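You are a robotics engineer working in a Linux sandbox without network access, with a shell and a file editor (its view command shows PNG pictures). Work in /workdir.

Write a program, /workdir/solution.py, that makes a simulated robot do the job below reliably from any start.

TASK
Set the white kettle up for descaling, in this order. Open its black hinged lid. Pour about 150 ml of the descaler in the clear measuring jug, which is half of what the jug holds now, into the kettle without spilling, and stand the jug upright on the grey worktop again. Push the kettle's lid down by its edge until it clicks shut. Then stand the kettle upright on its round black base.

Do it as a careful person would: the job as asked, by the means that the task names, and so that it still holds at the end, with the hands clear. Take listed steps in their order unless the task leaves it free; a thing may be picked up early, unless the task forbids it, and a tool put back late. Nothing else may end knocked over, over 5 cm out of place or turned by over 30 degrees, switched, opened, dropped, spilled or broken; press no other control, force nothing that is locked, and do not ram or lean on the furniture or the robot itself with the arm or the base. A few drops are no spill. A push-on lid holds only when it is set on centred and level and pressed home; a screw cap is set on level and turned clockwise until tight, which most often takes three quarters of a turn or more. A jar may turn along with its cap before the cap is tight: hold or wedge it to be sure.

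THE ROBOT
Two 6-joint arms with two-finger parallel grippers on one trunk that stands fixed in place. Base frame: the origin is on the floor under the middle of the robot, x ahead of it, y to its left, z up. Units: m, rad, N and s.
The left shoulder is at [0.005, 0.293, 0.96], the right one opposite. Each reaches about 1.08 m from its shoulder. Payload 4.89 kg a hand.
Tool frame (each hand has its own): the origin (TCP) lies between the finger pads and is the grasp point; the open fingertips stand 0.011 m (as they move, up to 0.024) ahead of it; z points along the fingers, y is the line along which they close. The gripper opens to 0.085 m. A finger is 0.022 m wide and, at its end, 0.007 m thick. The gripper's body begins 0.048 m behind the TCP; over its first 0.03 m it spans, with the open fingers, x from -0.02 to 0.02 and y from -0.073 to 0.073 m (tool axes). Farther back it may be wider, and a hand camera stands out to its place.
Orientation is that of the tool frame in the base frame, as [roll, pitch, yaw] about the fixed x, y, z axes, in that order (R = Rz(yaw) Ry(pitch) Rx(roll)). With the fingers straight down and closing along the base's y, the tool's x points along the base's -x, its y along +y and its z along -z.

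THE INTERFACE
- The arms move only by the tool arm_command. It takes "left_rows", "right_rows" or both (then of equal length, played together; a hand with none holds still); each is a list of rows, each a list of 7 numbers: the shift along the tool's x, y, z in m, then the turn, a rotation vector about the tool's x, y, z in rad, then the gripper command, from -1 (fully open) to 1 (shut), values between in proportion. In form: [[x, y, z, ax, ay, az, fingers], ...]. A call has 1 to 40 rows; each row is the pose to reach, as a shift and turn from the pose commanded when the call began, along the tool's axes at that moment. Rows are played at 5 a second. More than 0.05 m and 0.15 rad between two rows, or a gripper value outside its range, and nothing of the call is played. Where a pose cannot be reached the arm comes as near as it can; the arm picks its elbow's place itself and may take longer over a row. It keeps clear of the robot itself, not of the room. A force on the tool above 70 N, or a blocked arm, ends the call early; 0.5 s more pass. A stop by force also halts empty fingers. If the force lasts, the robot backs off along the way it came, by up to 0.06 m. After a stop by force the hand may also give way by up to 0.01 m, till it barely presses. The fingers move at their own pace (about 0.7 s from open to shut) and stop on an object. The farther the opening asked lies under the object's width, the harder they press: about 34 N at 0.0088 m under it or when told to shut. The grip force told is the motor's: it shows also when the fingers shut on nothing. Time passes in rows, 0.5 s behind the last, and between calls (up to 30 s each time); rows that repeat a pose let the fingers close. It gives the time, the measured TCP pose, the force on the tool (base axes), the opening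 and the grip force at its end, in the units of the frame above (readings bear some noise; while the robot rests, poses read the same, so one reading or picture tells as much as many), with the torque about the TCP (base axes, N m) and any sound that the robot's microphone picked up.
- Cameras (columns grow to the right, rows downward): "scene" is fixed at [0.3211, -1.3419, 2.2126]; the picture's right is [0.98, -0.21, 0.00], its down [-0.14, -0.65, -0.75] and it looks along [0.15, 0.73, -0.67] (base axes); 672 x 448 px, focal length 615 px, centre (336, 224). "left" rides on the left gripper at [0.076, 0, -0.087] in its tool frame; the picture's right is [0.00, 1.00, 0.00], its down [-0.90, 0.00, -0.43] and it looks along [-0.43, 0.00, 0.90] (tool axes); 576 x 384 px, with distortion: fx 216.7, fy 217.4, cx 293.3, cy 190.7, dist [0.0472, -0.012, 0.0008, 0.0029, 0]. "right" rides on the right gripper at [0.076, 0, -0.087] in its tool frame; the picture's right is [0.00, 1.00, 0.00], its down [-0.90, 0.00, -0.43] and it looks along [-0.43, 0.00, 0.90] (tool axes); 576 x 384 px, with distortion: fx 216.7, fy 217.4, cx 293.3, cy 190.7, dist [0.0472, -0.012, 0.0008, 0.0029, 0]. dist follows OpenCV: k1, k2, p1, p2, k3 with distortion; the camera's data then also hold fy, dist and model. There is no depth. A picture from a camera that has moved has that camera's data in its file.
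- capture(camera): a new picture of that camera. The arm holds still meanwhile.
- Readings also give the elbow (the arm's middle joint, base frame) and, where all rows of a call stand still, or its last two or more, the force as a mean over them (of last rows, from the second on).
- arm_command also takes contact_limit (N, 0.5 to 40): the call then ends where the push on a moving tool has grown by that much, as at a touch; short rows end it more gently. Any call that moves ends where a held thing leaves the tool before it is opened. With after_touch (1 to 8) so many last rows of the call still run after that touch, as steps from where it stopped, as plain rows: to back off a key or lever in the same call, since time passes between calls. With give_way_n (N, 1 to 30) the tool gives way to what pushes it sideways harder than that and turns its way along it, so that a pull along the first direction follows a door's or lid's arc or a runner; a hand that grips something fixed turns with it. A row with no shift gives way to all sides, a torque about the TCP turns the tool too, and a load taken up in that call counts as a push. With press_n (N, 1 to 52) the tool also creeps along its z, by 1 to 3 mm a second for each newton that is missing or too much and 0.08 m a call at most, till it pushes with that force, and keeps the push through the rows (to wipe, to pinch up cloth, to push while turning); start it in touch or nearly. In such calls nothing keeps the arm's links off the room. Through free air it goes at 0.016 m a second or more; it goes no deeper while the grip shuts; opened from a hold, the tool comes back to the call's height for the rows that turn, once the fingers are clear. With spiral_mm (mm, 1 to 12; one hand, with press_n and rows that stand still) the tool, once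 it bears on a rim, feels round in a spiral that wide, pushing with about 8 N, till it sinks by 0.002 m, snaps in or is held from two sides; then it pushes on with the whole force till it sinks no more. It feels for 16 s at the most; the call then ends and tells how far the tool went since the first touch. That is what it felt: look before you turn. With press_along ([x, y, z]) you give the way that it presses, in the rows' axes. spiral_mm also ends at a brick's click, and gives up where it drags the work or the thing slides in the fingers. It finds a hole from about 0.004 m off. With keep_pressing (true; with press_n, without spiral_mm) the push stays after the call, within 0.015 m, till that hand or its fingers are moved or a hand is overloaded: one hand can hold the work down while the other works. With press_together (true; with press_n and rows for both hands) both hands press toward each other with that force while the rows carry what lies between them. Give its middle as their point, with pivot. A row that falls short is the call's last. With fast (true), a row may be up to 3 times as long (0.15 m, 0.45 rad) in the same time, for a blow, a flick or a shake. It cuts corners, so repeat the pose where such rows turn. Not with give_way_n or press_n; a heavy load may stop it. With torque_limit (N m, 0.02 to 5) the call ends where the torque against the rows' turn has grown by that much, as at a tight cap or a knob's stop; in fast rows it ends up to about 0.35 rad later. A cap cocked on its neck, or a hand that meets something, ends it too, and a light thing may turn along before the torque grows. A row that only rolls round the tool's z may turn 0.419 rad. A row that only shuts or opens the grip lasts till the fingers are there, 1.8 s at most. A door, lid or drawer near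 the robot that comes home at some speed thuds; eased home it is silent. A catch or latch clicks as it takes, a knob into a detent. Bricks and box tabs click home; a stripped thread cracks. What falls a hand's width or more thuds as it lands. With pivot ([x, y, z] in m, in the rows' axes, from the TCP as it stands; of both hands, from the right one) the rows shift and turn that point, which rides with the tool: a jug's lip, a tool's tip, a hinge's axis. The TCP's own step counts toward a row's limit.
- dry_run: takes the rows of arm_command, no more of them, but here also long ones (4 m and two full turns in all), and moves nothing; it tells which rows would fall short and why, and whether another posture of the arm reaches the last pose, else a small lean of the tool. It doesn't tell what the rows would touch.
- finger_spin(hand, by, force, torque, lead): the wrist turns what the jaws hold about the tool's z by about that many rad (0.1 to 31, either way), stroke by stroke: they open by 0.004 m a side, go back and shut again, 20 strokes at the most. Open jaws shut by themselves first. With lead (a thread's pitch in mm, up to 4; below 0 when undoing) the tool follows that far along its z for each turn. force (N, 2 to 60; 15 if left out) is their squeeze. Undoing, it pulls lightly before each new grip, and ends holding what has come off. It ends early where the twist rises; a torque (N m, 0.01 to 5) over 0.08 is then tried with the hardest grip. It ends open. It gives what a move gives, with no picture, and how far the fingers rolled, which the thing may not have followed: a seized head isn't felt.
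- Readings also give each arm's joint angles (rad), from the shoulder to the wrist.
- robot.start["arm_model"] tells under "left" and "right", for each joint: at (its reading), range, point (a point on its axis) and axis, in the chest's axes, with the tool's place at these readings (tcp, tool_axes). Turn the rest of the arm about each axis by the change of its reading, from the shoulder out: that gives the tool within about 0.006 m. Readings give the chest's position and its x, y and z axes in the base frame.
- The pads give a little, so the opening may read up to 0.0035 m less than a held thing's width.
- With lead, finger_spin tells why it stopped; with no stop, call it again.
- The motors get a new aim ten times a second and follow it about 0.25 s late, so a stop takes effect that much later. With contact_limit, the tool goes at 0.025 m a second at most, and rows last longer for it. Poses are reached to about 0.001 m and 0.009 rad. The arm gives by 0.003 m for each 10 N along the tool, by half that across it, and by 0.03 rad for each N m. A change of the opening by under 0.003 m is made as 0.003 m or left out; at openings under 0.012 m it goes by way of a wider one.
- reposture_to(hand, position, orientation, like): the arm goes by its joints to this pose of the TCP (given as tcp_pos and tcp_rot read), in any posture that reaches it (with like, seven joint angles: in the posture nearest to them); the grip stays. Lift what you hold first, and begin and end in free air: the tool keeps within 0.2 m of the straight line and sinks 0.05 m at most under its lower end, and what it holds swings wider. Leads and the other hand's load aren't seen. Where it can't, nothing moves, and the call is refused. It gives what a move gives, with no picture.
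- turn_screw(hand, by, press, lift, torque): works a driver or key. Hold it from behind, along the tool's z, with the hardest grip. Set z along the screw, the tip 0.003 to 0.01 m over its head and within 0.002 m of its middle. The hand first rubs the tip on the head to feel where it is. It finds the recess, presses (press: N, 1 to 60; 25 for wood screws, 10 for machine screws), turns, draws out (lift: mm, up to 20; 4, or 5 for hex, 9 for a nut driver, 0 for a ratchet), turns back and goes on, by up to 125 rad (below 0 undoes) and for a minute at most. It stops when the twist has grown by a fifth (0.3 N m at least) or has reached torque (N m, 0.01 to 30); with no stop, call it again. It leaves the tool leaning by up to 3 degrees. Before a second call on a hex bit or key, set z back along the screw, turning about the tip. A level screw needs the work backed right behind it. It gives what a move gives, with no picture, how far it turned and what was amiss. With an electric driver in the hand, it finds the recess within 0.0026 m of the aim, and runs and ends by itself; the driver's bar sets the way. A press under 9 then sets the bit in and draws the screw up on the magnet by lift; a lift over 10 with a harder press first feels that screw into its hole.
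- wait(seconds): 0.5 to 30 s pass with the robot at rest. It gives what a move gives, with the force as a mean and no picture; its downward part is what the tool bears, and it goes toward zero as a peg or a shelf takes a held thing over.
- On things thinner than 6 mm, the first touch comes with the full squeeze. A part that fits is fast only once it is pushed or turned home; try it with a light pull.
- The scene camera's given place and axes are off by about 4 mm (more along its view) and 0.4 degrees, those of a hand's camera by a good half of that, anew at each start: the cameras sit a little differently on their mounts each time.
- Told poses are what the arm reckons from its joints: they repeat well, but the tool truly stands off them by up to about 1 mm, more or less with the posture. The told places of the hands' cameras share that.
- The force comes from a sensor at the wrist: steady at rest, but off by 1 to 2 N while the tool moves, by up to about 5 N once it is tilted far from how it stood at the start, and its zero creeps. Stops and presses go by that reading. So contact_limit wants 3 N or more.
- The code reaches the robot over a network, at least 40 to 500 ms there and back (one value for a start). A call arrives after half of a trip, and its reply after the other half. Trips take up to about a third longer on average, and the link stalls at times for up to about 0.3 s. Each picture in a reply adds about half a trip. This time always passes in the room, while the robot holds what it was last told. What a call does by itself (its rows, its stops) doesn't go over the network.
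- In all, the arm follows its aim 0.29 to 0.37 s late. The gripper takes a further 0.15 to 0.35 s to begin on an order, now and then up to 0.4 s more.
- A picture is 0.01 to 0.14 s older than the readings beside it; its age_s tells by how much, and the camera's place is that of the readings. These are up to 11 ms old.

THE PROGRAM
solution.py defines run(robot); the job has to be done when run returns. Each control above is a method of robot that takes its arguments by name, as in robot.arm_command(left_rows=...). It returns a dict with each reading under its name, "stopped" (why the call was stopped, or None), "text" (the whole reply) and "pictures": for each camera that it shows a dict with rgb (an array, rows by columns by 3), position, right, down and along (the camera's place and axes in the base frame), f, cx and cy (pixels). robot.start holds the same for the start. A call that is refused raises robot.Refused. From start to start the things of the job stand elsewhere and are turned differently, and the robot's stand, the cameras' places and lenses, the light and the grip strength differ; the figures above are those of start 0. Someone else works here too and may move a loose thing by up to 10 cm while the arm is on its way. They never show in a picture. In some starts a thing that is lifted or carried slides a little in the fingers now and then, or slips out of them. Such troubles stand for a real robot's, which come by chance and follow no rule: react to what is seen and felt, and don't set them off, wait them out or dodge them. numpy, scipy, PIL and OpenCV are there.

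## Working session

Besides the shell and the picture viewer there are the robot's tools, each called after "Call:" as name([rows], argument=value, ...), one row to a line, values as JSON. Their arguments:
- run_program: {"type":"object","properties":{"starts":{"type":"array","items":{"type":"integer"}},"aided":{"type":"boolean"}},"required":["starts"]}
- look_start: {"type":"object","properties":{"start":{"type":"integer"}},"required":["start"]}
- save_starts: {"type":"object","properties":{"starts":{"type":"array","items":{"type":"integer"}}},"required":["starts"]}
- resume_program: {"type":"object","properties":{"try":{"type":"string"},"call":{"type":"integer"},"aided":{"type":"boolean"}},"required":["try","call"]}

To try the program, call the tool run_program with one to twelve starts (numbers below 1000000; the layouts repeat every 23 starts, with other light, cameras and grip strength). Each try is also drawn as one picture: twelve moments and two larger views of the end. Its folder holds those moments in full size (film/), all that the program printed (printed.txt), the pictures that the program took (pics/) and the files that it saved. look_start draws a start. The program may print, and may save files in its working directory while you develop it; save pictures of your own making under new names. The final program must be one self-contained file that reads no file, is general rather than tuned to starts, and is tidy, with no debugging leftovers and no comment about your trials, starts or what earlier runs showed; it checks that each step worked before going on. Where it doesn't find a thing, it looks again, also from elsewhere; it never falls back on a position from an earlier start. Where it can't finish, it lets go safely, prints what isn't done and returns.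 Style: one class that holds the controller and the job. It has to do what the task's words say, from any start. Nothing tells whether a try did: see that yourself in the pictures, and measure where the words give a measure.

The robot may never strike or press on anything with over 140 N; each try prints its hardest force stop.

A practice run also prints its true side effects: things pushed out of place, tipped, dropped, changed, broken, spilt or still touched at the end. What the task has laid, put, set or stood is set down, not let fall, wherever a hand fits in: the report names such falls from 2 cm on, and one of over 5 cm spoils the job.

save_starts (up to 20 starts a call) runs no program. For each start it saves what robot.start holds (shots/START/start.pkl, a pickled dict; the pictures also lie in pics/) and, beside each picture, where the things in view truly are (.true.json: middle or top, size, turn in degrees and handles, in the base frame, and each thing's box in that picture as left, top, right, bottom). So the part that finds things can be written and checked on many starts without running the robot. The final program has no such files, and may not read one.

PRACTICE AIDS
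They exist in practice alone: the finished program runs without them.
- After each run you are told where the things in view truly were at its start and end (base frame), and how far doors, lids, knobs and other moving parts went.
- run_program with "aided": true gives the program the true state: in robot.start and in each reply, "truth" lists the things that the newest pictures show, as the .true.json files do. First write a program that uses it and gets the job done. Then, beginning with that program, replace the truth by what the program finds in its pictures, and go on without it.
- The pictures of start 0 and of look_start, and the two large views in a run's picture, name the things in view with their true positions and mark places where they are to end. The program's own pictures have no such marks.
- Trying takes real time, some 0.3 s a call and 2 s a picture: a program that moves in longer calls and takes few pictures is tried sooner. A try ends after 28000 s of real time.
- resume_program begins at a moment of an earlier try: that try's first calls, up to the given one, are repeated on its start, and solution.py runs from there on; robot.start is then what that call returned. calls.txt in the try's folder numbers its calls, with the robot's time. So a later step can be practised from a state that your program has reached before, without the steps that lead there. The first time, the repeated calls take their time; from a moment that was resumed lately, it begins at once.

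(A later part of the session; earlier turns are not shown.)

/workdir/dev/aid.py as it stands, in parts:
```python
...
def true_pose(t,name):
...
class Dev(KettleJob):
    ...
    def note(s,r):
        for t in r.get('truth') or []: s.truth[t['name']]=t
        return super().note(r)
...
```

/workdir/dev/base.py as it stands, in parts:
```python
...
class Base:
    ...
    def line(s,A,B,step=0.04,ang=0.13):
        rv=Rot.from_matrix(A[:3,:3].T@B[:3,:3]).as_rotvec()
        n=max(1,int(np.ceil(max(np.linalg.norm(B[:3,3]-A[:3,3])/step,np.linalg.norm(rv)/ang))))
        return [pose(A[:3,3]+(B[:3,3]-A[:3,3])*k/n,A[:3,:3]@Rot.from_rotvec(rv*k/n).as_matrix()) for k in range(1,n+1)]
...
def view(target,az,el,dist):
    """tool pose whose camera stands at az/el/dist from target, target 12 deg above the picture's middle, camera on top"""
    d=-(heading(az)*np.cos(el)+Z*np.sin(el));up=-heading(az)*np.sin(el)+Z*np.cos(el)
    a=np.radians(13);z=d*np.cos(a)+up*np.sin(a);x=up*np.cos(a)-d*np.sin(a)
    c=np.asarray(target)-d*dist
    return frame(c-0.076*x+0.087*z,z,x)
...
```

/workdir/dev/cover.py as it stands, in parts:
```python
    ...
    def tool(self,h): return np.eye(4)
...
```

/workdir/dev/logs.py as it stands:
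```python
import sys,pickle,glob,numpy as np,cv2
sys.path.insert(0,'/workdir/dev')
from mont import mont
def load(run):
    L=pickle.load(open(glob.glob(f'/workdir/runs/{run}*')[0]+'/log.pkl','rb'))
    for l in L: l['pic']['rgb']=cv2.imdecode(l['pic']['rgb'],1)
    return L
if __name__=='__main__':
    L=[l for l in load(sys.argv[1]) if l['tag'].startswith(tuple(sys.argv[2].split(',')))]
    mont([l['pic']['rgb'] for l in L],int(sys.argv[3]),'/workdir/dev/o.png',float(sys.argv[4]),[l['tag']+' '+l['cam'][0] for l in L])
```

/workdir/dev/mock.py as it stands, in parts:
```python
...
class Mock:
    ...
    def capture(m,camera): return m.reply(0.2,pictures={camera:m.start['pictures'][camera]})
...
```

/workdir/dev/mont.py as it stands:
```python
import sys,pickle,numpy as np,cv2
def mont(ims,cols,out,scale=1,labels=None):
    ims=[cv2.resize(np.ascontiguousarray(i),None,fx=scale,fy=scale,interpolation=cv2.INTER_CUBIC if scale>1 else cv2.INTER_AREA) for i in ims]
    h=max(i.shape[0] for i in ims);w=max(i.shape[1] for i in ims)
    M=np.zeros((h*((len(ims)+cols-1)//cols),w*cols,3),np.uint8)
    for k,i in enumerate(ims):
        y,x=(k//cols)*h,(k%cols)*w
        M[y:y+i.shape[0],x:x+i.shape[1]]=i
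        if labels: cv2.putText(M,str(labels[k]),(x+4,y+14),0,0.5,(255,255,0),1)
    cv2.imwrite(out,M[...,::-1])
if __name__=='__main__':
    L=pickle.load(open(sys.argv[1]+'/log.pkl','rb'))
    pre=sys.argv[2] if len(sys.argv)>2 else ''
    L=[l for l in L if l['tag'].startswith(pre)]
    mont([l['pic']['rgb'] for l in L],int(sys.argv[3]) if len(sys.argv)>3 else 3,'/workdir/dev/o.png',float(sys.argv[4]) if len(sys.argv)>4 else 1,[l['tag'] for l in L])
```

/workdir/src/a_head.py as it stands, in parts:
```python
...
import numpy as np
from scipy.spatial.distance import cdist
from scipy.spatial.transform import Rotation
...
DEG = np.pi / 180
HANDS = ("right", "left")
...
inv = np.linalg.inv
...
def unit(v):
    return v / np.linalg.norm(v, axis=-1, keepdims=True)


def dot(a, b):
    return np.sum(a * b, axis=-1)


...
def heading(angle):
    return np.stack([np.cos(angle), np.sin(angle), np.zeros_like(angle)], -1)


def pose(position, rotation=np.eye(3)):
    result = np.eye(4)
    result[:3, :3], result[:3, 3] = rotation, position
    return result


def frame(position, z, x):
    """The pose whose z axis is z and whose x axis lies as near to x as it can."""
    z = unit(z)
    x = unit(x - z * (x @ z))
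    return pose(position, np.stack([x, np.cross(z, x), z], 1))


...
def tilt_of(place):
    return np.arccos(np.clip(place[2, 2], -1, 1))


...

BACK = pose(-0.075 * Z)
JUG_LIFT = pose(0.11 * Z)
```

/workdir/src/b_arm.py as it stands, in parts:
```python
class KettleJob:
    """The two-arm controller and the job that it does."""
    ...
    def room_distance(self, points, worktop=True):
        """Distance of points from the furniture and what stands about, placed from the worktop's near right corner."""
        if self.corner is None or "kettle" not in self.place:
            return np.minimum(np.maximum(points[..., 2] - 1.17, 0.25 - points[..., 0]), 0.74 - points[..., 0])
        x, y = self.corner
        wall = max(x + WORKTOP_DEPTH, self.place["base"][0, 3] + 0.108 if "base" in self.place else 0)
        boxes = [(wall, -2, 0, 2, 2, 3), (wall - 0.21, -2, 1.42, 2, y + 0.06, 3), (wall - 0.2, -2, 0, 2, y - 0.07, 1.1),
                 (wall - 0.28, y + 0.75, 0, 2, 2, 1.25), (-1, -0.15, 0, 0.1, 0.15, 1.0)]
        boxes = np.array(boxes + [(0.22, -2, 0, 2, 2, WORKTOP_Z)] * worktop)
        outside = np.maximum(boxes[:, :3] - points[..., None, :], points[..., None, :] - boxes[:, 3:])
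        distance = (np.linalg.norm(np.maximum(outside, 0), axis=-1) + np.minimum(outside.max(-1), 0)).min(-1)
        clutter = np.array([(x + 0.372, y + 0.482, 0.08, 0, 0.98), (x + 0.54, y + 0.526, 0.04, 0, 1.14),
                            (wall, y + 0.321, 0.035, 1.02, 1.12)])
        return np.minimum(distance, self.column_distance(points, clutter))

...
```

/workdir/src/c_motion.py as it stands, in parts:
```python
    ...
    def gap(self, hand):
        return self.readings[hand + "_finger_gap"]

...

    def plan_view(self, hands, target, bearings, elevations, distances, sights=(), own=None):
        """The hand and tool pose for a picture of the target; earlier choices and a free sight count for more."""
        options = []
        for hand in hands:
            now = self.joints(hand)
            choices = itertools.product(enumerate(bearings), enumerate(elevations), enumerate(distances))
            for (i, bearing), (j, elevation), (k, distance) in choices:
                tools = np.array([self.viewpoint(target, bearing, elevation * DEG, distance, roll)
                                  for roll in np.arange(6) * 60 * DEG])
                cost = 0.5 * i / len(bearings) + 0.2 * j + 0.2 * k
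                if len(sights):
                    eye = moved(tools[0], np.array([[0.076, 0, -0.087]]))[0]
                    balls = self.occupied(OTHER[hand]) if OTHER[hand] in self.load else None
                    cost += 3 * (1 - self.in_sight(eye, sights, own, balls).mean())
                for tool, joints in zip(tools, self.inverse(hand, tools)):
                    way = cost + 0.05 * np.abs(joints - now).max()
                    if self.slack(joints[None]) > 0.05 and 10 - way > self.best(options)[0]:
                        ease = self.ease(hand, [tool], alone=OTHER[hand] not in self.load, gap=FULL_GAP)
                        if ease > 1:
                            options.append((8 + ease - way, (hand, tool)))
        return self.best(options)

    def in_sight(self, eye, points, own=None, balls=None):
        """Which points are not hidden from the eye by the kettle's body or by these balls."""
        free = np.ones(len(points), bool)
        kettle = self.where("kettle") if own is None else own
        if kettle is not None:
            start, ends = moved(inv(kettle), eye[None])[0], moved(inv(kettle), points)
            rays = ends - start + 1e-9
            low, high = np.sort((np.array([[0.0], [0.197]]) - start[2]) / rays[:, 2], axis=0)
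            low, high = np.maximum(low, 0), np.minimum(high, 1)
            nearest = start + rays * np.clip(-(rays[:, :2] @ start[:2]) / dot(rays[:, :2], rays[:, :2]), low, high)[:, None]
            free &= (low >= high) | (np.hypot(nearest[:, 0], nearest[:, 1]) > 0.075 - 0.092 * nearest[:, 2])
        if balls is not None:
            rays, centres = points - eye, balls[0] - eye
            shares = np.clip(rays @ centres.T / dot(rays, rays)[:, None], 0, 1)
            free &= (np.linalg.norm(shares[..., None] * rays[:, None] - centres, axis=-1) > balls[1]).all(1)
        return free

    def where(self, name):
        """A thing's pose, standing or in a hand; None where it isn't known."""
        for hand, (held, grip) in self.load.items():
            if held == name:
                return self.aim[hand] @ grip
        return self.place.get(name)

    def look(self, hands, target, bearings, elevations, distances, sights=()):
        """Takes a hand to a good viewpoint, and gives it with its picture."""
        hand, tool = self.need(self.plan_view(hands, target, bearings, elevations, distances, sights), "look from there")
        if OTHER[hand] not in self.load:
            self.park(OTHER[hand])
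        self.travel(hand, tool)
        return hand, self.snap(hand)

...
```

Call:
run_program(starts=[0,1,2,3,6,9], aided=true)

```text
start 0: the program ran to its end; ended at 207 s after 101 calls; force stops 0; side effects: measuring jug tipped; spilled 125 ml or g; measuring jug is still touched; something was spilt; picture: runs/019_start0/film.png
truly, at the start (base frame, m): kettle lid middle [0.527, -0.05, 1.109], turned to -0.0 degrees (shut 0.0, open 82.0); measuring jug middle [0.464, 0.215, 0.982], turned 87.0 degrees; kettle middle [0.535, -0.077, 1.008], turned -73.0 degrees; sink unit worktop top [0.649, -0.025, 0.91], turned -90.0 degrees; kettle base top [0.818, -0.075, 0.927], turned -155.0 degrees; kettle switch middle [0.45, -0.128, 0.932], turned to -0.0 degrees (shut 0.0, open 14.0)
truly, at the end (base frame, m): kettle lid middle [0.517, -0.053, 1.166], turned to 81.8 degrees (shut 0.0, open 82.0); measuring jug middle [0.664, -0.004, 1.252], turned 79.0 degrees; kettle middle [0.51, -0.033, 1.008], turned -73.0 degrees; sink unit worktop top [0.649, -0.025, 0.91], turned -90.0 degrees; kettle base top [0.818, -0.075, 0.927], turned -155.0 degrees; kettle plug middle [0.949, 0.01, 1.08], turned -90.0 degrees; crumpled cloth middle [0.723, 0.171, 0.942], turned -150.0 degrees; washing-up liquid middle [0.891, 0.215, 1.022], turned -80.0 degrees; kettle base middle [0.818, -0.075, 0.921], turned -65.0 degrees; kettle base cord middle [0.924, 0.043, 0.957]
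truly, parts that move: kettle lid turns from 0 (shut) to 82 (open) degrees: -0 at the start, -0 to 82 on the way, 81.8 at the end; kettle switch turns from 0 (shut) to 14 (open) degrees: -0 at the start, -0 to -0 on the way, 0 at the end; top sink unit drawer slides from 0 (shut) to 475 (open) mm: 0 at the start, 0 to 0 on the way, 0 at the end; tap lever turns from 0 (shut) to 40 (open) degrees: -0 at the start, -0 to -0 on the way, -0 at the end
plan [(64, 10), (64, 10), (67, 10)]

start 1: the program ran to its end; ended at 187 s after 89 calls; force stops 0; side effects: measuring jug tipped; spilled 121 ml or g; measuring jug is still touched; something was spilt; picture: runs/019_start1/film.png
truly, at the start (base frame, m): kettle lid middle [0.431, -0.151, 1.109], turned to -0.0 degrees (shut 0.0, open 82.0); measuring jug middle [0.41, 0.133, 0.982], turned -71.0 degrees; kettle middle [0.457, -0.162, 1.008], turned -22.0 degrees; sink unit worktop top [0.649, -0.075, 0.91], turned -90.0 degrees; kettle base top [0.734, -0.204, 0.927], turned -100.0 degrees; kettle switch middle [0.444, -0.26, 0.932], turned to -0.0 degrees (shut 0.0, open 14.0)
truly, at the end (base frame, m): kettle lid middle [0.477, -0.169, 1.166], turned to 81.8 degrees (shut 0.0, open 82.0); measuring jug middle [0.206, -0.128, 1.249], turned 1.0 degrees; kettle middle [0.457, -0.162, 1.008], turned -21.0 degrees; sink unit worktop top [0.649, -0.075, 0.91], turned -90.0 degrees; kettle base top [0.734, -0.204, 0.927], turned -100.0 degrees; kettle switch middle [0.444, -0.26, 0.932], turned to 0.0 degrees (shut 0.0, open 14.0)
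truly, parts that move: kettle lid turns from 0 (shut) to 82 (open) degrees: -0 at the start, -0 to 82 on the way, 81.8 at the end; kettle switch turns from 0 (shut) to 14 (open) degrees: -0 at the start, -0 to -0 on the way, 0 at the end; top sink unit drawer slides from 0 (shut) to 475 (open) mm: 0 at the start, 0 to 0 on the way, 0 at the end
plan [(65, 10), (68, 10), (68, 10)]

start 2: the program ran to its end; ended at 185 s after 79 calls; force stops 0; side effects: measuring jug tipped; spilled 298 ml or g; measuring jug was dropped, not set down; something was spilt; picture: runs/019_start2/film.png
truly, at the start (base frame, m): kettle lid middle [0.414, -0.156, 1.109], turned to -0.0 degrees (shut 0.0, open 82.0); measuring jug middle [0.524, 0.18, 0.982], turned -113.0 degrees; kettle middle [0.412, -0.128, 1.008], turned 95.0 degrees; sink unit worktop top [0.649, -0.025, 0.91], turned -90.0 degrees; kettle base top [0.798, -0.191, 0.927], turned -100.0 degrees; kettle switch middle [0.506, -0.096, 0.932], turned to -0.0 degrees (shut 0.0, open 14.0)
truly, at the end (base frame, m): kettle lid middle [0.411, -0.106, 1.166], turned to 82.0 degrees (shut 0.0, open 82.0); measuring jug middle [-0.075, -0.61, 0.048], turned -144.0 degrees; kettle middle [0.414, -0.128, 1.008], turned 96.0 degrees; sink unit worktop top [0.649, -0.025, 0.91], turned -90.0 degrees; kettle base top [0.798, -0.191, 0.927], turned -100.0 degrees
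truly, parts that move: kettle lid turns from 0 (shut) to 82 (open) degrees: -0 at the start, -0 to 82 on the way, 82 at the end; kettle switch turns from 0 (shut) to 14 (open) degrees: -0 at the start, -0 to -0 on the way, 0 at the end
snap j held [  3   2 -29] [ 2 -2  3] 45.6/39
Trouble at 105 s: the right arm didn't get there: stopped in row 6 (right hand): the held thing left the tool; the commanded pose is now the measured one.
Trouble at 126 s: no way to pour.
Trouble at 144 s: no way to pour.
Trouble at 161 s: no way to pour.
Trouble at 179 s: no way to pour.
Not done: pouring the descaler, shutting the lid, standing the kettle on its base.

start 3: the program ran to its end; ended at 187 s after 90 calls; force stops 0; side effects: measuring jug tipped; spilled 125 ml or g; measuring jug is still touched; something was spilt; picture: runs/019_start3/film.png
truly, at the start (base frame, m): kettle lid middle [0.545, -0.124, 1.109], turned to -0.0 degrees (shut 0.0, open 82.0); measuring jug middle [0.517, 0.132, 0.982], turned -90.0 degrees; kettle middle [0.537, -0.151, 1.008], turned -106.0 degrees; sink unit worktop top [0.699, -0.075, 0.91], turned -90.0 degrees; kettle base top [0.896, -0.208, 0.927], turned -93.0 degrees; kettle switch middle [0.437, -0.148, 0.932], turned to -0.0 degrees (shut 0.0, open 14.0)
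truly, at the end (base frame, m): kettle lid middle [0.532, -0.172, 1.166], turned to 81.8 degrees (shut 0.0, open 82.0); measuring jug middle [0.522, 0.049, 1.25], turned 176.0 degrees; kettle middle [0.537, -0.151, 1.008], turned -106.0 degrees; sink unit worktop top [0.699, -0.075, 0.91], turned -90.0 degrees; kettle base top [0.896, -0.208, 0.927], turned -93.0 degrees; kettle switch middle [0.438, -0.147, 0.932], turned to 0.0 degrees (shut 0.0, open 14.0)
truly, parts that move: kettle lid turns from 0 (shut) to 82 (open) degrees: -0 at the start, -0 to 82 on the way, 81.8 at the end; kettle switch turns from 0 (shut) to 14 (open) degrees: -0 at the start, -0 to -0 on the way, 0 at the end; top sink unit drawer slides from 0 (shut) to 475 (open) mm: 0 at the start, 0 to 0 on the way, 0 at the end; second sink unit drawer slides from 0 (shut) to 475 (open) mm: 0 at the start, 0 to 0 on the way, 0 at the end
plan [(65, 10), (68, 10), (68, 10)]

start 6: the program ran to its end; ended at 250 s after 100 calls; force stops 0; side effects: measuring jug tipped; spilled 144 ml or g; measuring jug is still touched; something was spilt; picture: runs/019_start6/film.png
truly, at the start (base frame, m): kettle lid middle [0.551, -0.11, 1.109], turned to -0.0 degrees (shut 0.0, open 82.0); measuring jug middle [0.447, 0.142, 0.982], turned -75.0 degrees; kettle middle [0.579, -0.108, 1.008], turned 5.0 degrees; sink unit worktop top [0.649, -0.075, 0.91], turned -90.0 degrees; kettle base top [0.838, -0.242, 0.927], turned -104.0 degrees
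truly, at the end (base frame, m): kettle lid middle [0.579, -0.151, 1.166], turned to 81.8 degrees (shut 0.0, open 82.0); measuring jug middle [0.507, 0.074, 1.25], turned -161.0 degrees; kettle middle [0.566, -0.134, 1.008], turned -55.0 degrees; sink unit worktop top [0.649, -0.075, 0.91], turned -90.0 degrees; kettle base top [0.838, -0.242, 0.927], turned -104.0 degrees
truly, parts that move: kettle lid turns from 0 (shut) to 82 (open) degrees: -0 at the start, -0 to 82 on the way, 81.8 at the end; kettle switch turns from 0 (shut) to 14 (open) degrees: -0 at the start, -0 to -0 on the way, 0 at the end; top sink unit drawer slides from 0 (shut) to 475 (open) mm: 0 at the start, 0 to 0 on the way, 0 at the end
plan [(65, 10), (68, 10), (68, 10)]

start 9: the program ran to its end; ended at 191 s after 90 calls; force stops 0; side effects: measuring jug tipped; spilled 132 ml or g; measuring jug is still touched; something was spilt; picture: runs/019_start9/film.png
truly, at the start (base frame, m): kettle lid middle [0.456, -0.076, 1.109], turned to -0.0 degrees (shut 0.0, open 82.0); measuring jug middle [0.535, 0.136, 0.982], turned -77.0 degrees; kettle middle [0.459, -0.103, 1.008], turned -83.0 degrees; sink unit worktop top [0.649, -0.025, 0.91], turned -90.0 degrees; kettle base top [0.848, -0.114, 0.927], turned -102.0 degrees; kettle switch middle [0.366, -0.139, 0.932], turned to -0.0 degrees (shut 0.0, open 14.0)
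truly, at the end (base frame, m): kettle lid middle [0.462, -0.124, 1.166], turned to 81.8 degrees (shut 0.0, open 82.0); measuring jug middle [0.409, 0.089, 1.249], turned 175.0 degrees; kettle middle [0.459, -0.103, 1.008], turned -83.0 degrees; sink unit worktop top [0.649, -0.025, 0.91], turned -90.0 degrees; kettle base top [0.848, -0.114, 0.927], turned -102.0 degrees; kettle switch middle [0.366, -0.139, 0.932], turned to 0.0 degrees (shut 0.0, open 14.0)
truly, parts that move: kettle lid turns from 0 (shut) to 82 (open) degrees: -0 at the start, -0 to 82 on the way, 81.8 at the end; kettle switch turns from 0 (shut) to 14 (open) degrees: -0 at the start, -0 to -0 on the way, 0 at the end; top sink unit drawer slides from 0 (shut) to 475 (open) mm: 0 at the start, 0 to 0 on the way, 0 at the end
plan [(65, 10), (68, 10), (68, 10)]
```

```bash
cd /workdir; cat > dev/sol.py <<'E'
import sys,numpy as np
sys.path.insert(0,'/workdir/dev')
from logs import load
from mont import mont
import glob
_src=''.join(open(f).read() for f in sorted(glob.glob('/workdir/src/*.py')))+open('/workdir/dev/aid.py').read()
exec(compile(_src,'sol','exec'),globals())
np.set_printoptions(precision=4,suppress=True,linewidth=170)
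def toolof(l,h): return pose(l['readings'][h+'_tcp_pos'],Rotation.from_euler('xyz',l['readings'][h+'_tcp_rot']).as_matrix())
def vec(D): return np.r_[D[:3,3]*1000,Rotation.from_matrix(D[:3,:3]).as_rotvec()/DEG]
E
python3 - <<'E'
import sys;sys.path.insert(0,'/workdir/dev')
from sol import *
for r in ['019_start2','018_start2','019_start0','019_start1']:
  for i,l in enumerate(load(r)):
    for h,(n,G) in l['load'].items():
        if n=='jug' and l['cam']==h:
            T=true_pose(l['truth'],'jug');print(r,i,l['tag'][-14:],round(l['readings']['time']),np.round(vec(G@np.eye(4)*1@np.eye(4))[:0]),np.round(vec(inv(toolof(l,h)@G)@T),1),'gap %.1f'%(1000*l['readings'][h+'_finger_gap']),'F',l['readings'][h+'_gripper_force'],'tilt %.1f'%(tilt_of(toolof(l,h)@G)/DEG),l['truth']['measuring jug']['tilt'])
E
sed -n '30,60p' runs/019_start2/calls.txt | tr '\n' ';'; cat runs/013_start2/printed.txt | tail -5
```

```text
019_start2 10 pour/snap/snap 74 [] [-0.9  1.1 -0.9 -0.   0.  -0.2] gap 49.2 F 39.2 tilt 0.4 1
019_start2 13 pour/snap/snap 91 [] [  4.4   2.5 -29.2   1.3  -2.5   2.4] gap 45.6 F 39.1 tilt 29.6 32
019_start2 14 g0_0 95 [] [  4.3   0.8 -28.9   0.2  -2.5   2.6] gap 45.6 F 38.7 tilt 0.1 2
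019_start2 15 g0_20 98 [] [  4.    1.2 -28.2   0.9  -2.2   2.7] gap 45.6 F 38.9 tilt 19.8 22
019_start2 17 g0_40 102 [] [  3.4   3.3 -28.4   2.9  -1.9   3.6] gap 45.3 F 38.4 tilt 39.8 42
018_start2 10 pour/pour/snap 70 [] [ 1.7 -0.3 -0.4  0.1  1.1  1.2] gap 49.2 F 39.4 tilt 0.1 1
018_start2 13 pour/pour/snap 86 [] [ 9.1  3.8 -8.7  2.3 -3.6  3.3] gap 48.3 F 36.4 tilt 29.7 34
018_start2 14 _jug_back/snap 131 [] [11.7  0.4 -9.6  0.3 -3.6  3.9] gap 48.3 F 36.1 tilt 0.4 3
019_start0 12 pour/snap/snap 86 [] [ 0.2  0.4 -1.8 -0.1 -0.6  0. ] gap 49.0 F 33.2 tilt 0.5 1
019_start0 15 pour/snap/snap 98 [] [-1.  -0.4 -1.6  0.4 -0.4  0.4] gap 49.0 F 32.4 tilt 29.7 31
019_start0 16 g0_0 102 [] [-0.2 -0.3 -2.4 -0.1 -0.5  0.2] gap 49.0 F 32.5 tilt 0.1 2
019_start0 17 g0_20 105 [] [ 0.5  0.  -2.8 -0.1 -1.2 -0.1] gap 49.0 F 32.3 tilt 20.0 21
019_start0 19 g0_40 109 [] [-0.  -0.1 -2.7  0.3 -0.8  0.3] gap 49.0 F 33.1 tilt 39.6 41
019_start0 20 hold1_64.0_10 121 [] [ 0.8 -0.3 -3.  -0.1 -1.3 -0. ] gap 49.0 F 32.4 tilt 63.7 65
019_start0 22 g1_40 125 [] [-0.1 -0.2 -2.5  0.3 -0.6  0.5] gap 49.0 F 32.3 tilt 40.3 41
019_start0 23 g1_20 128 [] [ 0.3 -0.  -2.9  0.1 -0.9  0.3] gap 49.0 F 32.4 tilt 20.2 21
019_start0 25 g1_0 132 [] [ 0.7 -1.  -2.9  0.  -0.8  0.9] gap 49.0 F 32.0 tilt 0.3 2
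019_start0 26 hold2_64.0_10 146 [] [ 4.3  4.1 -8.3  3.9 -3.   1.9] gap 48.3 F 31.5 tilt 63.7 67
019_start0 28 g2_40 150 [] [ 3.4  1.5 -8.7  1.8 -3.   2. ] gap 48.3 F 31.2 tilt 40.1 43
019_start0 29 g2_20 153 [] [ 4.2  0.4 -8.6  0.5 -2.8  1.3] gap 48.3 F 31.3 tilt 20.2 23
019_start0 31 g2_0 157 [] [ 3.1 -0.2 -8.3  0.1 -2.3  1.2] gap 48.3 F 32.0 tilt 0.3 3
019_start0 32 hold3_67.0_10 171 [] [ 3.2  5.5 -8.6  5.2 -2.9  2.2] gap 48.3 F 31.1 tilt 67.0 70
019_start0 34 g3_40 175 [] [ 3.2  1.4 -8.5  0.9 -2.5  1.2] gap 48.3 F 32.0 tilt 40.3 43
019_start0 35 g3_20 178 [] [ 3.4  0.3 -8.8  0.6 -2.7  1.5] gap 48.3 F 31.3 tilt 19.9 23
019_start0 37 g3_0 182 [] [ 4.2 -0.5 -9.  -0.1 -3.   1.2] gap 48.3 F 31.7 tilt 0.3 3
019_start1 10 pour/snap/snap 66 [] [ 1.1  0.4 -2.5 -0.1 -0.9 -0.8] gap 48.7 F 21.3 tilt 0.2 2
019_start1 13 pour/snap/snap 81 [] [ 2.1 -0.1 -3.2 -0.6 -1.8 -1. ] gap 48.7 F 20.6 tilt 29.6 32
019_start1 14 g0_0 85 [] [ 1.2 -0.1 -3.  -0.  -1.3 -0.5] gap 48.7 F 20.7 tilt 0.2 2
019_start1 15 g0_20 88 [] [ 2.5  0.1 -4.1 -0.3 -2.4 -0.5] gap 48.7 F 21.0 tilt 19.7 22
019_start1 17 g0_40 92 [] [ 1.6 -0.9 -3.4 -0.9 -1.7 -0.8] gap 48.7 F 20.6 tilt 39.8 42
019_start1 18 hold1_65.0_10 104 [] [ 1.7 -2.8 -3.1 -2.7 -1.6 -1. ] gap 48.7 F 20.2 tilt 64.9 67
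019_start1 20 g1_40 108 [] [ 1.3  0.1 -3.5  0.  -1.5 -0.2] gap 48.7 F 20.4 tilt 40.1 42
019_start1 21 g1_20 111 [] [ 2.3  0.2 -3.9 -0.4 -2.1 -1.1] gap 48.7 F 20.8 tilt 19.9 22
019_start1 23 g1_0 115 [] [ 1.4  0.6 -3.5  0.1 -1.7 -1. ] gap 48.7 F 20.9 tilt 0.1 2
019_start1 24 hold2_68.0_10 129 [] [ 1.5  0.9 -3.9  0.8 -1.8  0.1] gap 48.7 F 20.2 tilt 67.8 70
019_start1 26 g2_40 133 [] [ 1.4  0.  -3.2  0.1 -1.5 -0.2] gap 48.7 F 20.6 tilt 40.1 42
019_start1 27 g2_20 136 [] [ 1.4  0.5 -3.4 -0.5 -1.8 -1.2] gap 48.7 F 20.2 tilt 20.2 22
019_start1 29 g2_0 140 [] [ 1.5  1.  -3.2  0.1 -1.7 -1.2] gap 48.7 F 20.3 tilt 0.1 2
019_start1 30 hold3_68.0_10 154 [] [ 1.6 -1.4 -3.9 -1.9 -1.7 -0.8] gap 48.7 F 21.2 tilt 67.8 70
019_start1 32 g3_40 158 [] [ 2.6 -0.2 -3.8 -0.3 -2.  -0.3] gap 48.7 F 20.7 tilt 40.1 42
019_start1 33 g3_20 162 [] [ 2.3  0.3 -3.7  0.  -1.9 -0.3] gap 48.7 F 20.6 tilt 20.2 22
019_start1 35 g3_0 165 [] [ 2.2  0.1 -3.5 -0.  -2.  -0.4] gap 48.7 F 20.1 tilt 0.1 2
30 88.2 s arm_command;31 88.3 s capture;32 90.7 s arm_command;33 90.8 s capture;34 91.2 s capture;35 93.5 s arm_command;36 95.0 s wait;37 95.1 s capture;38 97.0 s arm_command;39 98.5 s wait;40 98.7 s capture;41 99.0 s capture;42 100.9 s arm_command;43 102.5 s wait;44 102.6 s capture;45 104.6 s arm_command;46 109.0 s arm_command;47 112.6 s arm_command;48 112.8 s capture;49 116.1 s arm_command;50 119.1 s arm_command;51 119.3 s capture;52 122.5 s arm_command;53 126.2 s arm_command;54 126.4 s capture;55 129.8 s arm_command;56 130.0 s capture;57 133.8 s arm_command;58 136.8 s arm_command;59 136.9 s capture;60 140.1 s arm_command;STOP stopped in row 6 (left hand): the force on the tool changed by as much as was asked; the commanded pose now lies on the row's line, as far along as the tool got
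0.0 grip@16 [0, -19, 41] 1/49.2; mv@60 [-1, -21, 45] 4/48.3; mv@70 [-4, -21, 48] 4/48.3; mv@77 [-6, -20, 49] 4/48.0
8:0.56 14:0.02 20:-4.44 25:-4.42 30:-4.38 34:-4.38 39:-4.38 44:-4.39 51:-4.55 58:-4.44 65:-4.70 72:-4.41 79:-4.66 86:-4.47 90:-4.73 102:-1.97 107:-1.51 115:-0.41
```

```bash
cd /workdir; cat > src/e_vision.py <<'E'
    # ---- Seeing: a thing is found by laying its outline on the edges in the pictures ----

    def snap(self, hand):
        """A view: a hand camera's picture with its edges, and where the tools were."""
        picture = self.note(self.robot.capture(camera=hand))["pictures"][hand]
        return self.prepare(picture, self.gap(hand), {hand: self.tool(hand) for hand in HANDS})

    @staticmethod
    def prepare(picture, gap, tools):
        """Adds maps of edge strength by direction, sharp and widened, and a mask of what the gripper leaves free."""
        grey = picture["rgb"].astype(np.float32) @ np.float32([0.5, 0.3, 0.2])
        u, v = np.meshgrid(*[np.arange(-10, 11)] * 2)
        slopes = []
        for angle in np.arange(12) * 15 * DEG:
            across, along = u * np.cos(angle) + v * np.sin(angle), v * np.cos(angle) - u * np.sin(angle)
            kernel = across * np.exp(-across ** 2 / 2 - along ** 2 / 32)
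            slopes.append(cv2.filter2D(grey, -1, kernel / np.sum(kernel * across)))
        slopes = np.array(slopes + [-slope for slope in slopes])
        noise = 0.5 + 0.012 * cv2.GaussianBlur(grey, (0, 0), 3)
        sharp = slopes / np.hypot(cv2.GaussianBlur(cv2.dilate(slopes.max(0), np.ones((3, 3))), (0, 0), 1), noise)
        sharp = np.maximum(sharp, 0) ** 2
        wide = np.array([cv2.GaussianBlur(cv2.dilate(layer, np.ones((5, 5))), (0, 0), 1.2) for layer in sharp])
        rows, columns = np.indices(grey.shape)
        aside = np.abs(columns - picture["cx"]) - 950 * gap
        free = rows < np.interp(aside, [-12, -10, 28, 60, 220], [325, 205, 205, 250, 325])
        free[:3] = free[:, :3] = free[:, -3:] = False
        camera = pose(picture["position"], np.transpose([picture[axis] for axis in ("right", "down", "along")]))
        return {**picture, "camera": camera, "tools": tools, "free": free, "sharp": sharp, "wide": wide}

    @staticmethod
    def pixels(view, points):
        """Columns and rows of points given in the camera's frame."""
        k1, k2, p1, p2, _ = view["dist"]
        x, y = (points[..., k] / np.maximum(points[..., 2], 1e-3) for k in (0, 1))
        square = np.minimum(x * x + y * y, 3)
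        gain = 1 + square * (k1 + k2 * square)
        return (view["cx"] + view["f"] * (x * gain + 2 * p1 * x * y + p2 * (square + 2 * x * x)),
                view["cy"] + view["fy"] * (y * gain + 2 * p2 * x * y + p1 * (square + 2 * y * y)))
E
python3 - <<'E'
import sys;sys.path.insert(0,'/workdir/dev')
from sol import *
import time
ims=[]
for r,i in [('018_start0',3),('019_start3',5),('019_start1',8),('019_start9',17)]:
    l=load(r)[i];t=time.time();v=KettleJob.prepare(l['pic'],l['readings'][l['cam']+'_finger_gap'],None);print(time.time()-t,l['tag'])
    a=l['pic']['rgb'].copy();a[~v['free'],0]=120
    ims+=[a,np.repeat((v['sharp'].max(0).clip(0,1)*255).astype(np.uint8)[...,None],3,2)]
mont(ims,2,'/workdir/dev/o.png',1.2)
E
```

```text
0.3560338020324707 survey/look/snap
0.2227787971496582 look/snap/snap
0.1510775089263916 look/snap/snap
0.1521470546722412 g0_40
```

View /workdir/dev/o.png

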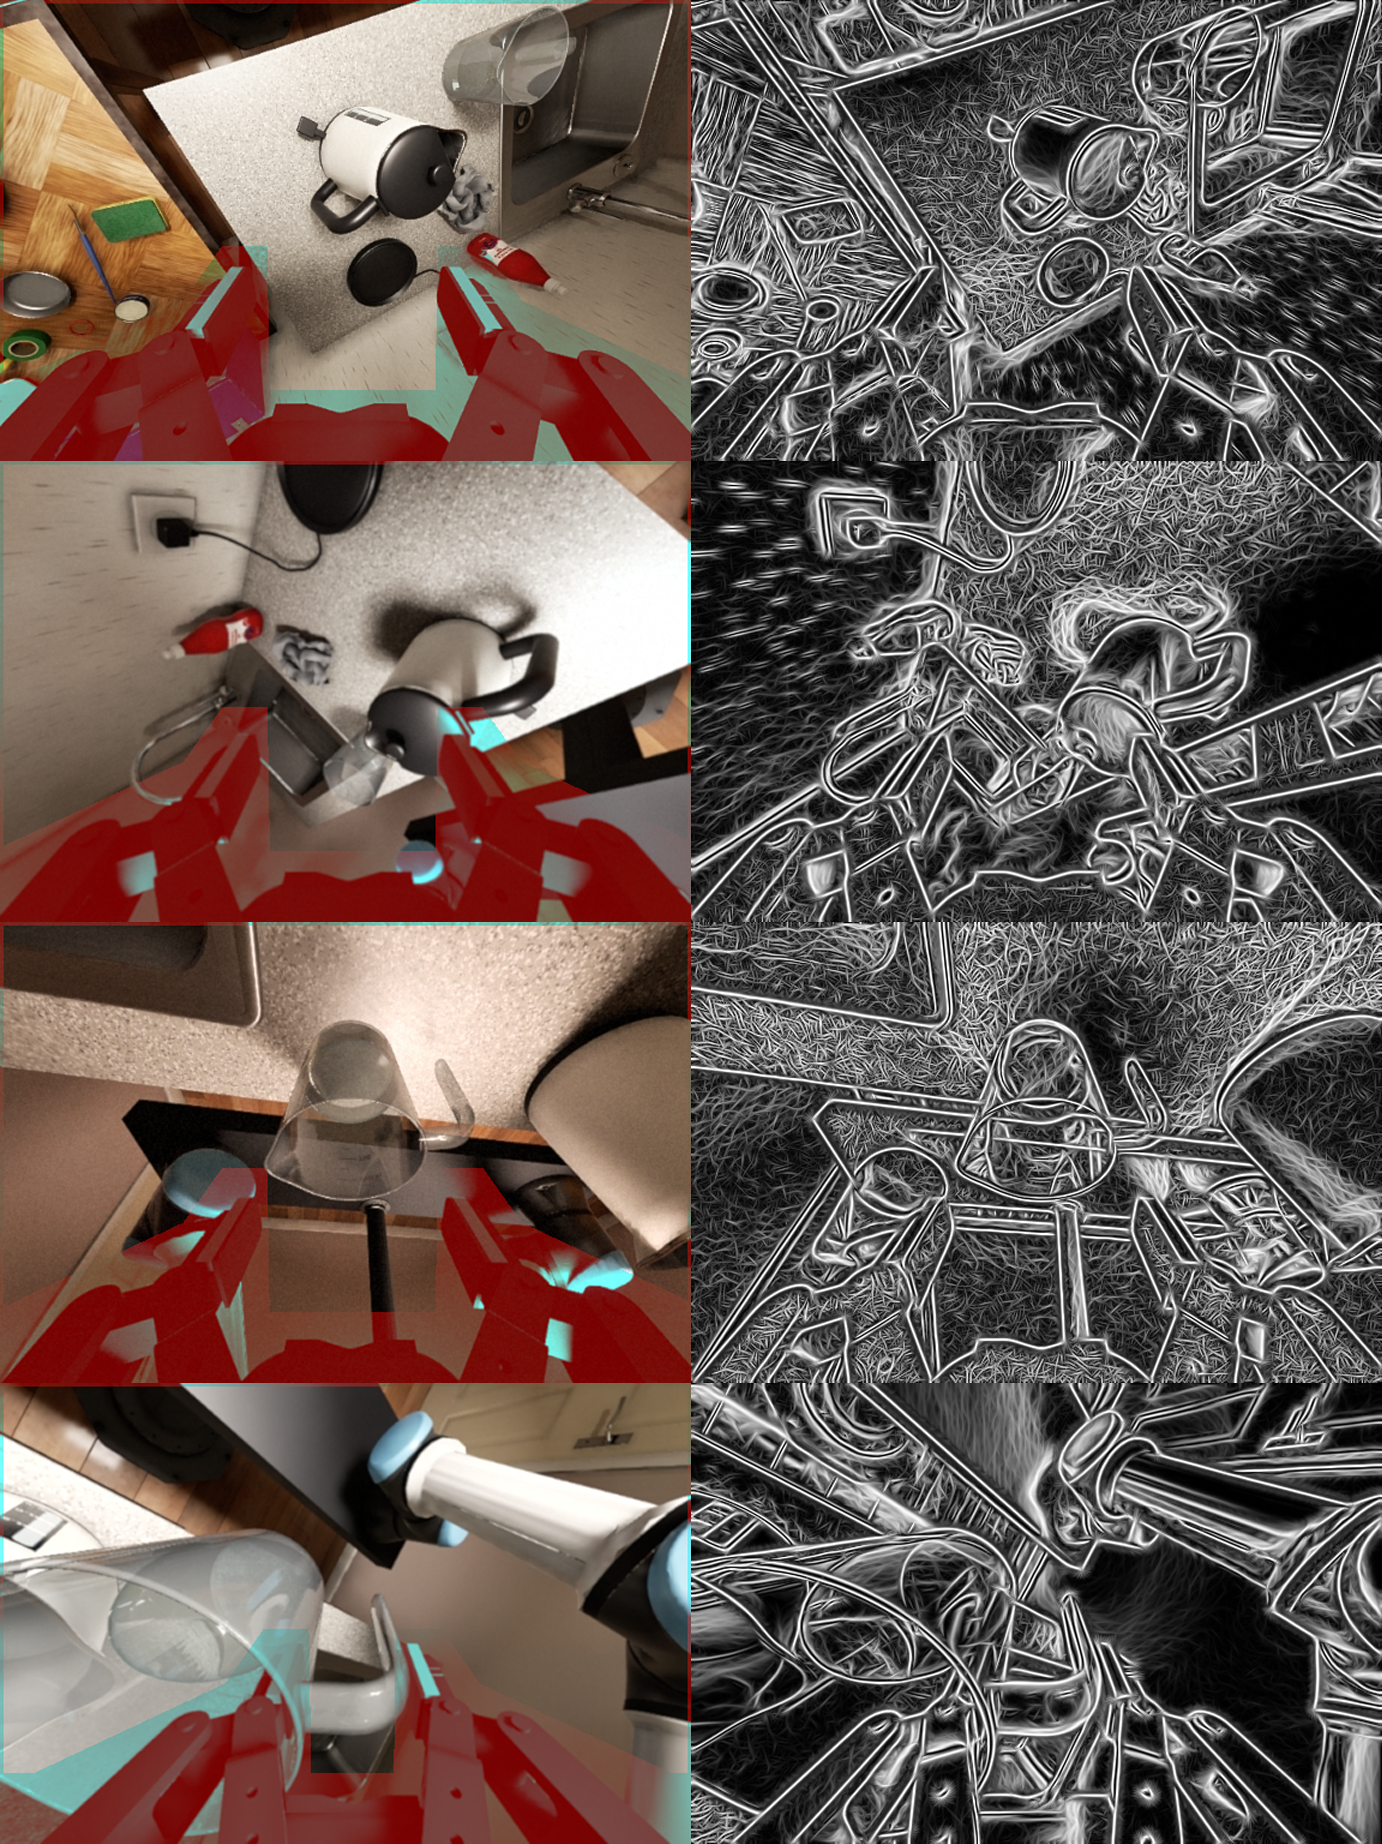

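```bash
cd /workdir; python3 - <<'E'
p='src/a_head.py';s=open(p).read()
s=s.replace('''BACK = pose(''','''def stroke(points, normal, half=(1e-4, 1e-4), sides=(0,), dark=False, facing=False, taper=0.0, weight=1.0):
    """Samples of a bar along a flat curve, a row each, whose edges show in a picture.

    half: its half widths in the curve's plane and along the normal. sides: 1 and -1 for both edges,
    0 for the outer one. dark: it is darker than what lies behind. facing: it shows only on the side
    turned to the eye. taper: by what share it widens per metre.
    """
    middles, tangents = (points[1:] + points[:-1]) / 2, unit(np.diff(points, axis=0))
    rows = np.hstack([middles, tangents, np.cross(tangents, normal), normal + 0 * middles])
    extras = [np.broadcast_arrays(*half, side, dark, facing, taper, weight, rows[:, 0])[:-1] for side in sides]
    return np.vstack([np.column_stack([rows, *extra]) for extra in extras])


def loop(radius, height, count, spout=(0, 0)):
    """A closed level curve round z; spout gives what its radius gains, at steps of 10 degrees from -x."""
    angles = np.linspace(-np.pi, np.pi, count + 1)
    gain = np.interp(np.pi - np.abs(angles), np.arange(len(spout)) * 10 * DEG, spout)
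    return heading(angles) * (radius + gain)[:, None] + height * Z


def bend(corners, count):
    """A smooth curve in the xz plane through these (x, z)."""
    lengths = np.append(0, np.cumsum(np.linalg.norm(np.diff(corners, axis=0), axis=1)))
    return np.insert(PchipInterpolator(lengths, corners)(np.linspace(0, lengths[-1], count + 1)), 1, 0, axis=1)


def wall(radius, flare, low, high, count):
    """The two edges of an upright cone."""
    heights = np.linspace(low, high, count + 1)
    radii = radius + flare * (heights[1:] + heights[:-1]) / 2
    return stroke(np.outer(heights, Z), Y, (radii, radii), (1, -1), taper=flare / radii)


BACK = pose(''').replace("from scipy.spatial.distance","from scipy.interpolate import PchipInterpolator\nfrom scipy.ndimage import map_coordinates, maximum_filter\nfrom scipy.spatial.distance")
open(p,'w').write(s)
p='src/b_arm.py';s=open(p).read()
s=s.replace("        wall = max(x","        back = max(x").replace("(wall,","(back,").replace("(wall -","(back -")
open(p,'w').write(s)
p='src/c_motion.py';s=open(p).read()
a=s.index("    def in_sight");b=s.index("    def where")
s=s[:a]+'''    @staticmethod
    def behind_kettle(eye, points):
        """Which points the kettle's body hides from the eye, all in the kettle's frame."""
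        rays = points - eye + 1e-9
        bottom, top = -eye[..., 2] / rays[..., 2], (0.197 - eye[..., 2]) / rays[..., 2]
        low, high = np.maximum(np.minimum(bottom, top), 0), np.minimum(np.maximum(bottom, top), 1)
        nearest = -dot(rays[..., :2], eye[..., :2]) / dot(rays[..., :2], rays[..., :2])
        hidden = False
        for share in low, np.clip(nearest, low, high):
            x, y, z = np.moveaxis(eye + rays * share[..., None], -1, 0)
            hidden = hidden | (np.hypot(x, y) < 0.075 - 0.092 * z)
        return hidden & (low < high)

    def in_sight(self, eye, points, balls=None):
        """Which points are not hidden from the eye by the kettle's body or by these balls."""
        local = moved(inv(self.where("kettle")), np.vstack([eye, points]))
        free = ~self.behind_kettle(local[0], local[1:])
        if balls is not None:
            rays, centres = points - eye, balls[0] - eye
            shares = np.clip(rays @ centres.T / dot(rays, rays)[:, None], 0, 1)
            free &= (np.linalg.norm(shares[..., None] * rays[:, None] - centres, axis=-1) > balls[1]).all(1)
        return free

'''+s[b:]
s=s.replace(", sights=(), own=None):",", sights=()):").replace("self.in_sight(eye, sights, own, balls)","self.in_sight(eye, sights, balls)")
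open(p,'w').write(s)
E
cat >> src/e_vision.py <<'E'

    def trace(self, view, outline, places):
        """Where an outline's edges fall in a view for each of the poses: column, row, direction (0 to 24) and weight."""
        middle, tangent, outward, normal = np.split(outline[:, :12], 4, axis=1)
        wide, thick, side, _, facing, taper, weight = outline[:, 12:].T
        seen_from = inv(view["camera"]) @ places
        eyes = inv(seen_from)[:, :3, 3]
        a, b, c = (eyes @ axis.T - dot(middle, axis) for axis in (outward / wide[:, None], normal / thick[:, None], tangent))
        size = np.hypot(a, b)
        cosine = (1 + taper * c) / size
        side = np.where(side == 0, -np.sign(b), side)
        sine = side * np.sqrt(np.maximum(1 - cosine ** 2, 0))
        offsets = (((a * cosine - b * sine) * wide / size)[..., None] * outward
                   + ((b * cosine + a * sine) * thick / size)[..., None] * normal)
        points = moved(seen_from, middle + offsets)
        u, v = self.pixels(view, points)
        u2, v2 = self.pixels(view, moved(seen_from, middle + offsets + 0.001 * (tangent + taper[:, None] * offsets)))
        inside = (points[..., 2] > 0.02) & (np.abs(cosine) < 0.98) & ((facing == 0) | (a > 0))
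        inside &= view["free"][np.clip(v, 0, len(view["free"]) - 1).astype(int), np.clip(u, 0, view["free"].shape[1] - 1).astype(int)]
        length = np.minimum(np.hypot(u2 - u, v2 - v) * points[..., 2] / (0.001 * view["f"]), 1)
        direction = np.arctan2(side * (u2 - u), side * (v - v2)) / (15 * DEG) % 24
        return u, v, direction, weight * inside * length, eyes, middle + offsets
E
cat > dev/model.py <<'E'
import json,os
P0=dict(k_r=0.078,k_fl=-0.092,foot_r=0.075,foot_z=0.005,foot_a=0.003,foot_b=0.005,rim_r=0.0595,rim_z=0.197,ks0=0.021,ks1=0.017,ks2=0.010,ks3=0.005,ks4=0.002,
 h0x=0.066,h0z=0.18,h1x=0.095,h1z=0.181,h2x=0.119,h2z=0.163,h3x=0.1225,h3z=0.113,h4x=0.118,h4z=0.065,h5x=0.10,h5z=0.046,h6x=0.078,h6z=0.042,h_a=0.012,h_b=0.0115,
 lid_r=0.054,lid_z=0.203,lid_a=0.004,lid_b=0.005,lid_f=-0.04,kn_x=-0.016,kn_r=0.008,kn_z=0.2235,kn_a=0.0035,kn_b=0.004,
 sw0=0.108,sw1=0.134,sw_z=0.022,sw_t=-0.061,sw_a=0.004,sw_b=0.012,
 j_r=0.05,j_fl=0.069,jb_r=0.048,jb_z=0.002,jb_a=0.002,jr_r=0.059,jr_z=0.144,jr_a=0.001,jr_b=0.001,js0=0.012,js1=0.009,js2=0.005,js3=0.002,js4=0.0005,
 g0x=0.062,g0z=0.137,g1x=0.082,g1z=0.137,g2x=0.093,g2z=0.131,g3x=0.096,g3z=0.115,g4x=0.096,g4z=0.037,g_a=0.006,g_b=0.008,
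 b_r=0.084,b_z=0.012,b_a=0.006,b_b=0.011)
P=dict(P0)
if os.path.exists('/workdir/dev/model.json'): P.update(json.load(open('/workdir/dev/model.json')))
def build(p,S):
    stroke,loop,bend,wall,X,Y,Z,turn,moved,np=(S[k] for k in'stroke loop bend wall X Y Z turn moved np'.split())
    o={}
    lid=loop(p['lid_r'],p['lid_z'],36);lid[:,0]=np.maximum(lid[:,0],p['lid_f'])
    def lidp(T): return np.vstack([stroke(moved(T,lid),T[:3,2],(p['lid_a'],p['lid_b']),dark=True),stroke(moved(T,loop(p['kn_r'],p['kn_z'],10)+p['kn_x']*X),T[:3,2],(p['kn_a'],p['kn_b']),weight=0.5)])
    o['shut']=lidp(np.eye(4));o['open']=lidp(turn(Y,S['LID_OPEN'],S['HINGE']))
    o['body']=np.vstack([wall(p['k_r'],p['k_fl'],0.012,0.18,14),stroke(loop(p['foot_r'],p['foot_z'],40),Z,(p['foot_a'],p['foot_b']),dark=True,facing=True)])
    o['rim']=stroke(loop(p['rim_r'],p['rim_z'],48,[p['ks%d'%i] for i in range(5)]+[0]),Z,dark=True)
    o['handle']=stroke(bend([(p['h%dx'%i],p['h%dz'%i]) for i in range(7)],22),Y,(p['h_a'],p['h_b']),(1,-1),dark=True)
    T=turn(Z,p['sw_t']*1000*np.pi/180)
    o['switch']=stroke(moved(T,bend([(p['sw0'],p['sw_z']),(p['sw1'],p['sw_z'])],3)),T[:3,1],(p['sw_a'],p['sw_b']),(1,-1),dark=True)
    o['jwall']=wall(p['j_r'],p['j_fl'],0.004,0.13,14)
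    o['jbottom']=stroke(loop(p['jb_r'],p['jb_z'],36),Z,(p['jb_a'],p['jb_a']),facing=True)
    o['jrim']=stroke(loop(p['jr_r'],p['jr_z'],48,[p['js%d'%i] for i in range(5)]+[0]),Z,(p['jr_a'],p['jr_b']),(1,-1),weight=0.5)
    o['jhandle']=stroke(bend([(p['g%dx'%i],p['g%dz'%i]) for i in range(5)],16),Y,(p['g_a'],p['g_b']),(1,-1))
    o['base']=stroke(loop(p['b_r'],p['b_z'],48),Z,(p['b_a'],p['b_b']),dark=True)
    return o
def outline(o,name,lid=0):
    import numpy as np
    return np.vstack([o[k] for k in {'kettle':['body','rim','handle','switch','open' if lid else 'shut'],'jug':['jwall','jbottom','jrim','jhandle'],'base':['base']}[name]])
E
cat >> dev/sol.py <<'E'
import model
J=KettleJob.__new__(KettleJob);J.place={};J.load={};J.lid=0.
def view_of(l): return J.prepare(l['pic'],l['readings'][l['cam']+'_finger_gap'],{h:toolof(l,h) for h in HANDS})
TN={'kettle':'kettle','jug':'measuring jug','base':'kettle base'}
def overlay(v,items,scale=2,crop=None):
    im=cv2.resize(v['rgb'],None,fx=scale,fy=scale,interpolation=cv2.INTER_CUBIC);pts=[]
    for ol,T,hide in items:
        u,w,d,wt,eyes,p=J.trace(v,ol,T[None])
        if hide is not None: M=inv(hide)@T;wt=wt*~J.behind_kettle(moved(M,eyes)[:,None],moved(M,p))
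        for x,y,a,k in zip(u[0],w[0],d[0],wt[0]):
            if k>0.1:
                c=np.array([x+.5,y+.5])*scale-.5;n=np.array([np.cos(a*15*DEG),np.sin(a*15*DEG)]);pts.append(c)
                cv2.line(im,tuple((c*16).astype(int)),tuple(((c+4*n)*16).astype(int)),(255,0,255),1,cv2.LINE_AA,4);cv2.circle(im,tuple((c*16).astype(int)),20,(0,255,0),-1,cv2.LINE_AA,4)
    if crop and pts:
        c=(np.min(pts,0)+np.max(pts,0))/2;x=int(np.clip(c[0]-crop[0]/2,0,im.shape[1]-crop[0]));y=int(np.clip(c[1]-crop[1]/2,0,im.shape[0]-crop[1]));im=im[y:y+crop[1],x:x+crop[0]]
    return im
E
python3 - <<'E'
import sys;sys.path.insert(0,'/workdir/dev')
from sol import *
o=model.build(model.P,globals());ims=[]
for r,i,n in [('018_start0',7,'kettle'),('018_start0',9,'kettle'),('018_start0',20,'kettle'),('019_start1',8,'jug'),('019_start9',17,'jug'),('018_start0',6,'base')]:
    l=load(r)[i];v=view_of(l);K=true_pose(l['truth'],'kettle')
    ims.append(overlay(v,[(model.outline(o,n,l['truth']['kettle lid']['now']>40),true_pose(l['truth'],n),K)],2.2,(620,560)))
mont(ims,3,'/workdir/dev/o.png',1)
E
```

```text
(no output)
```

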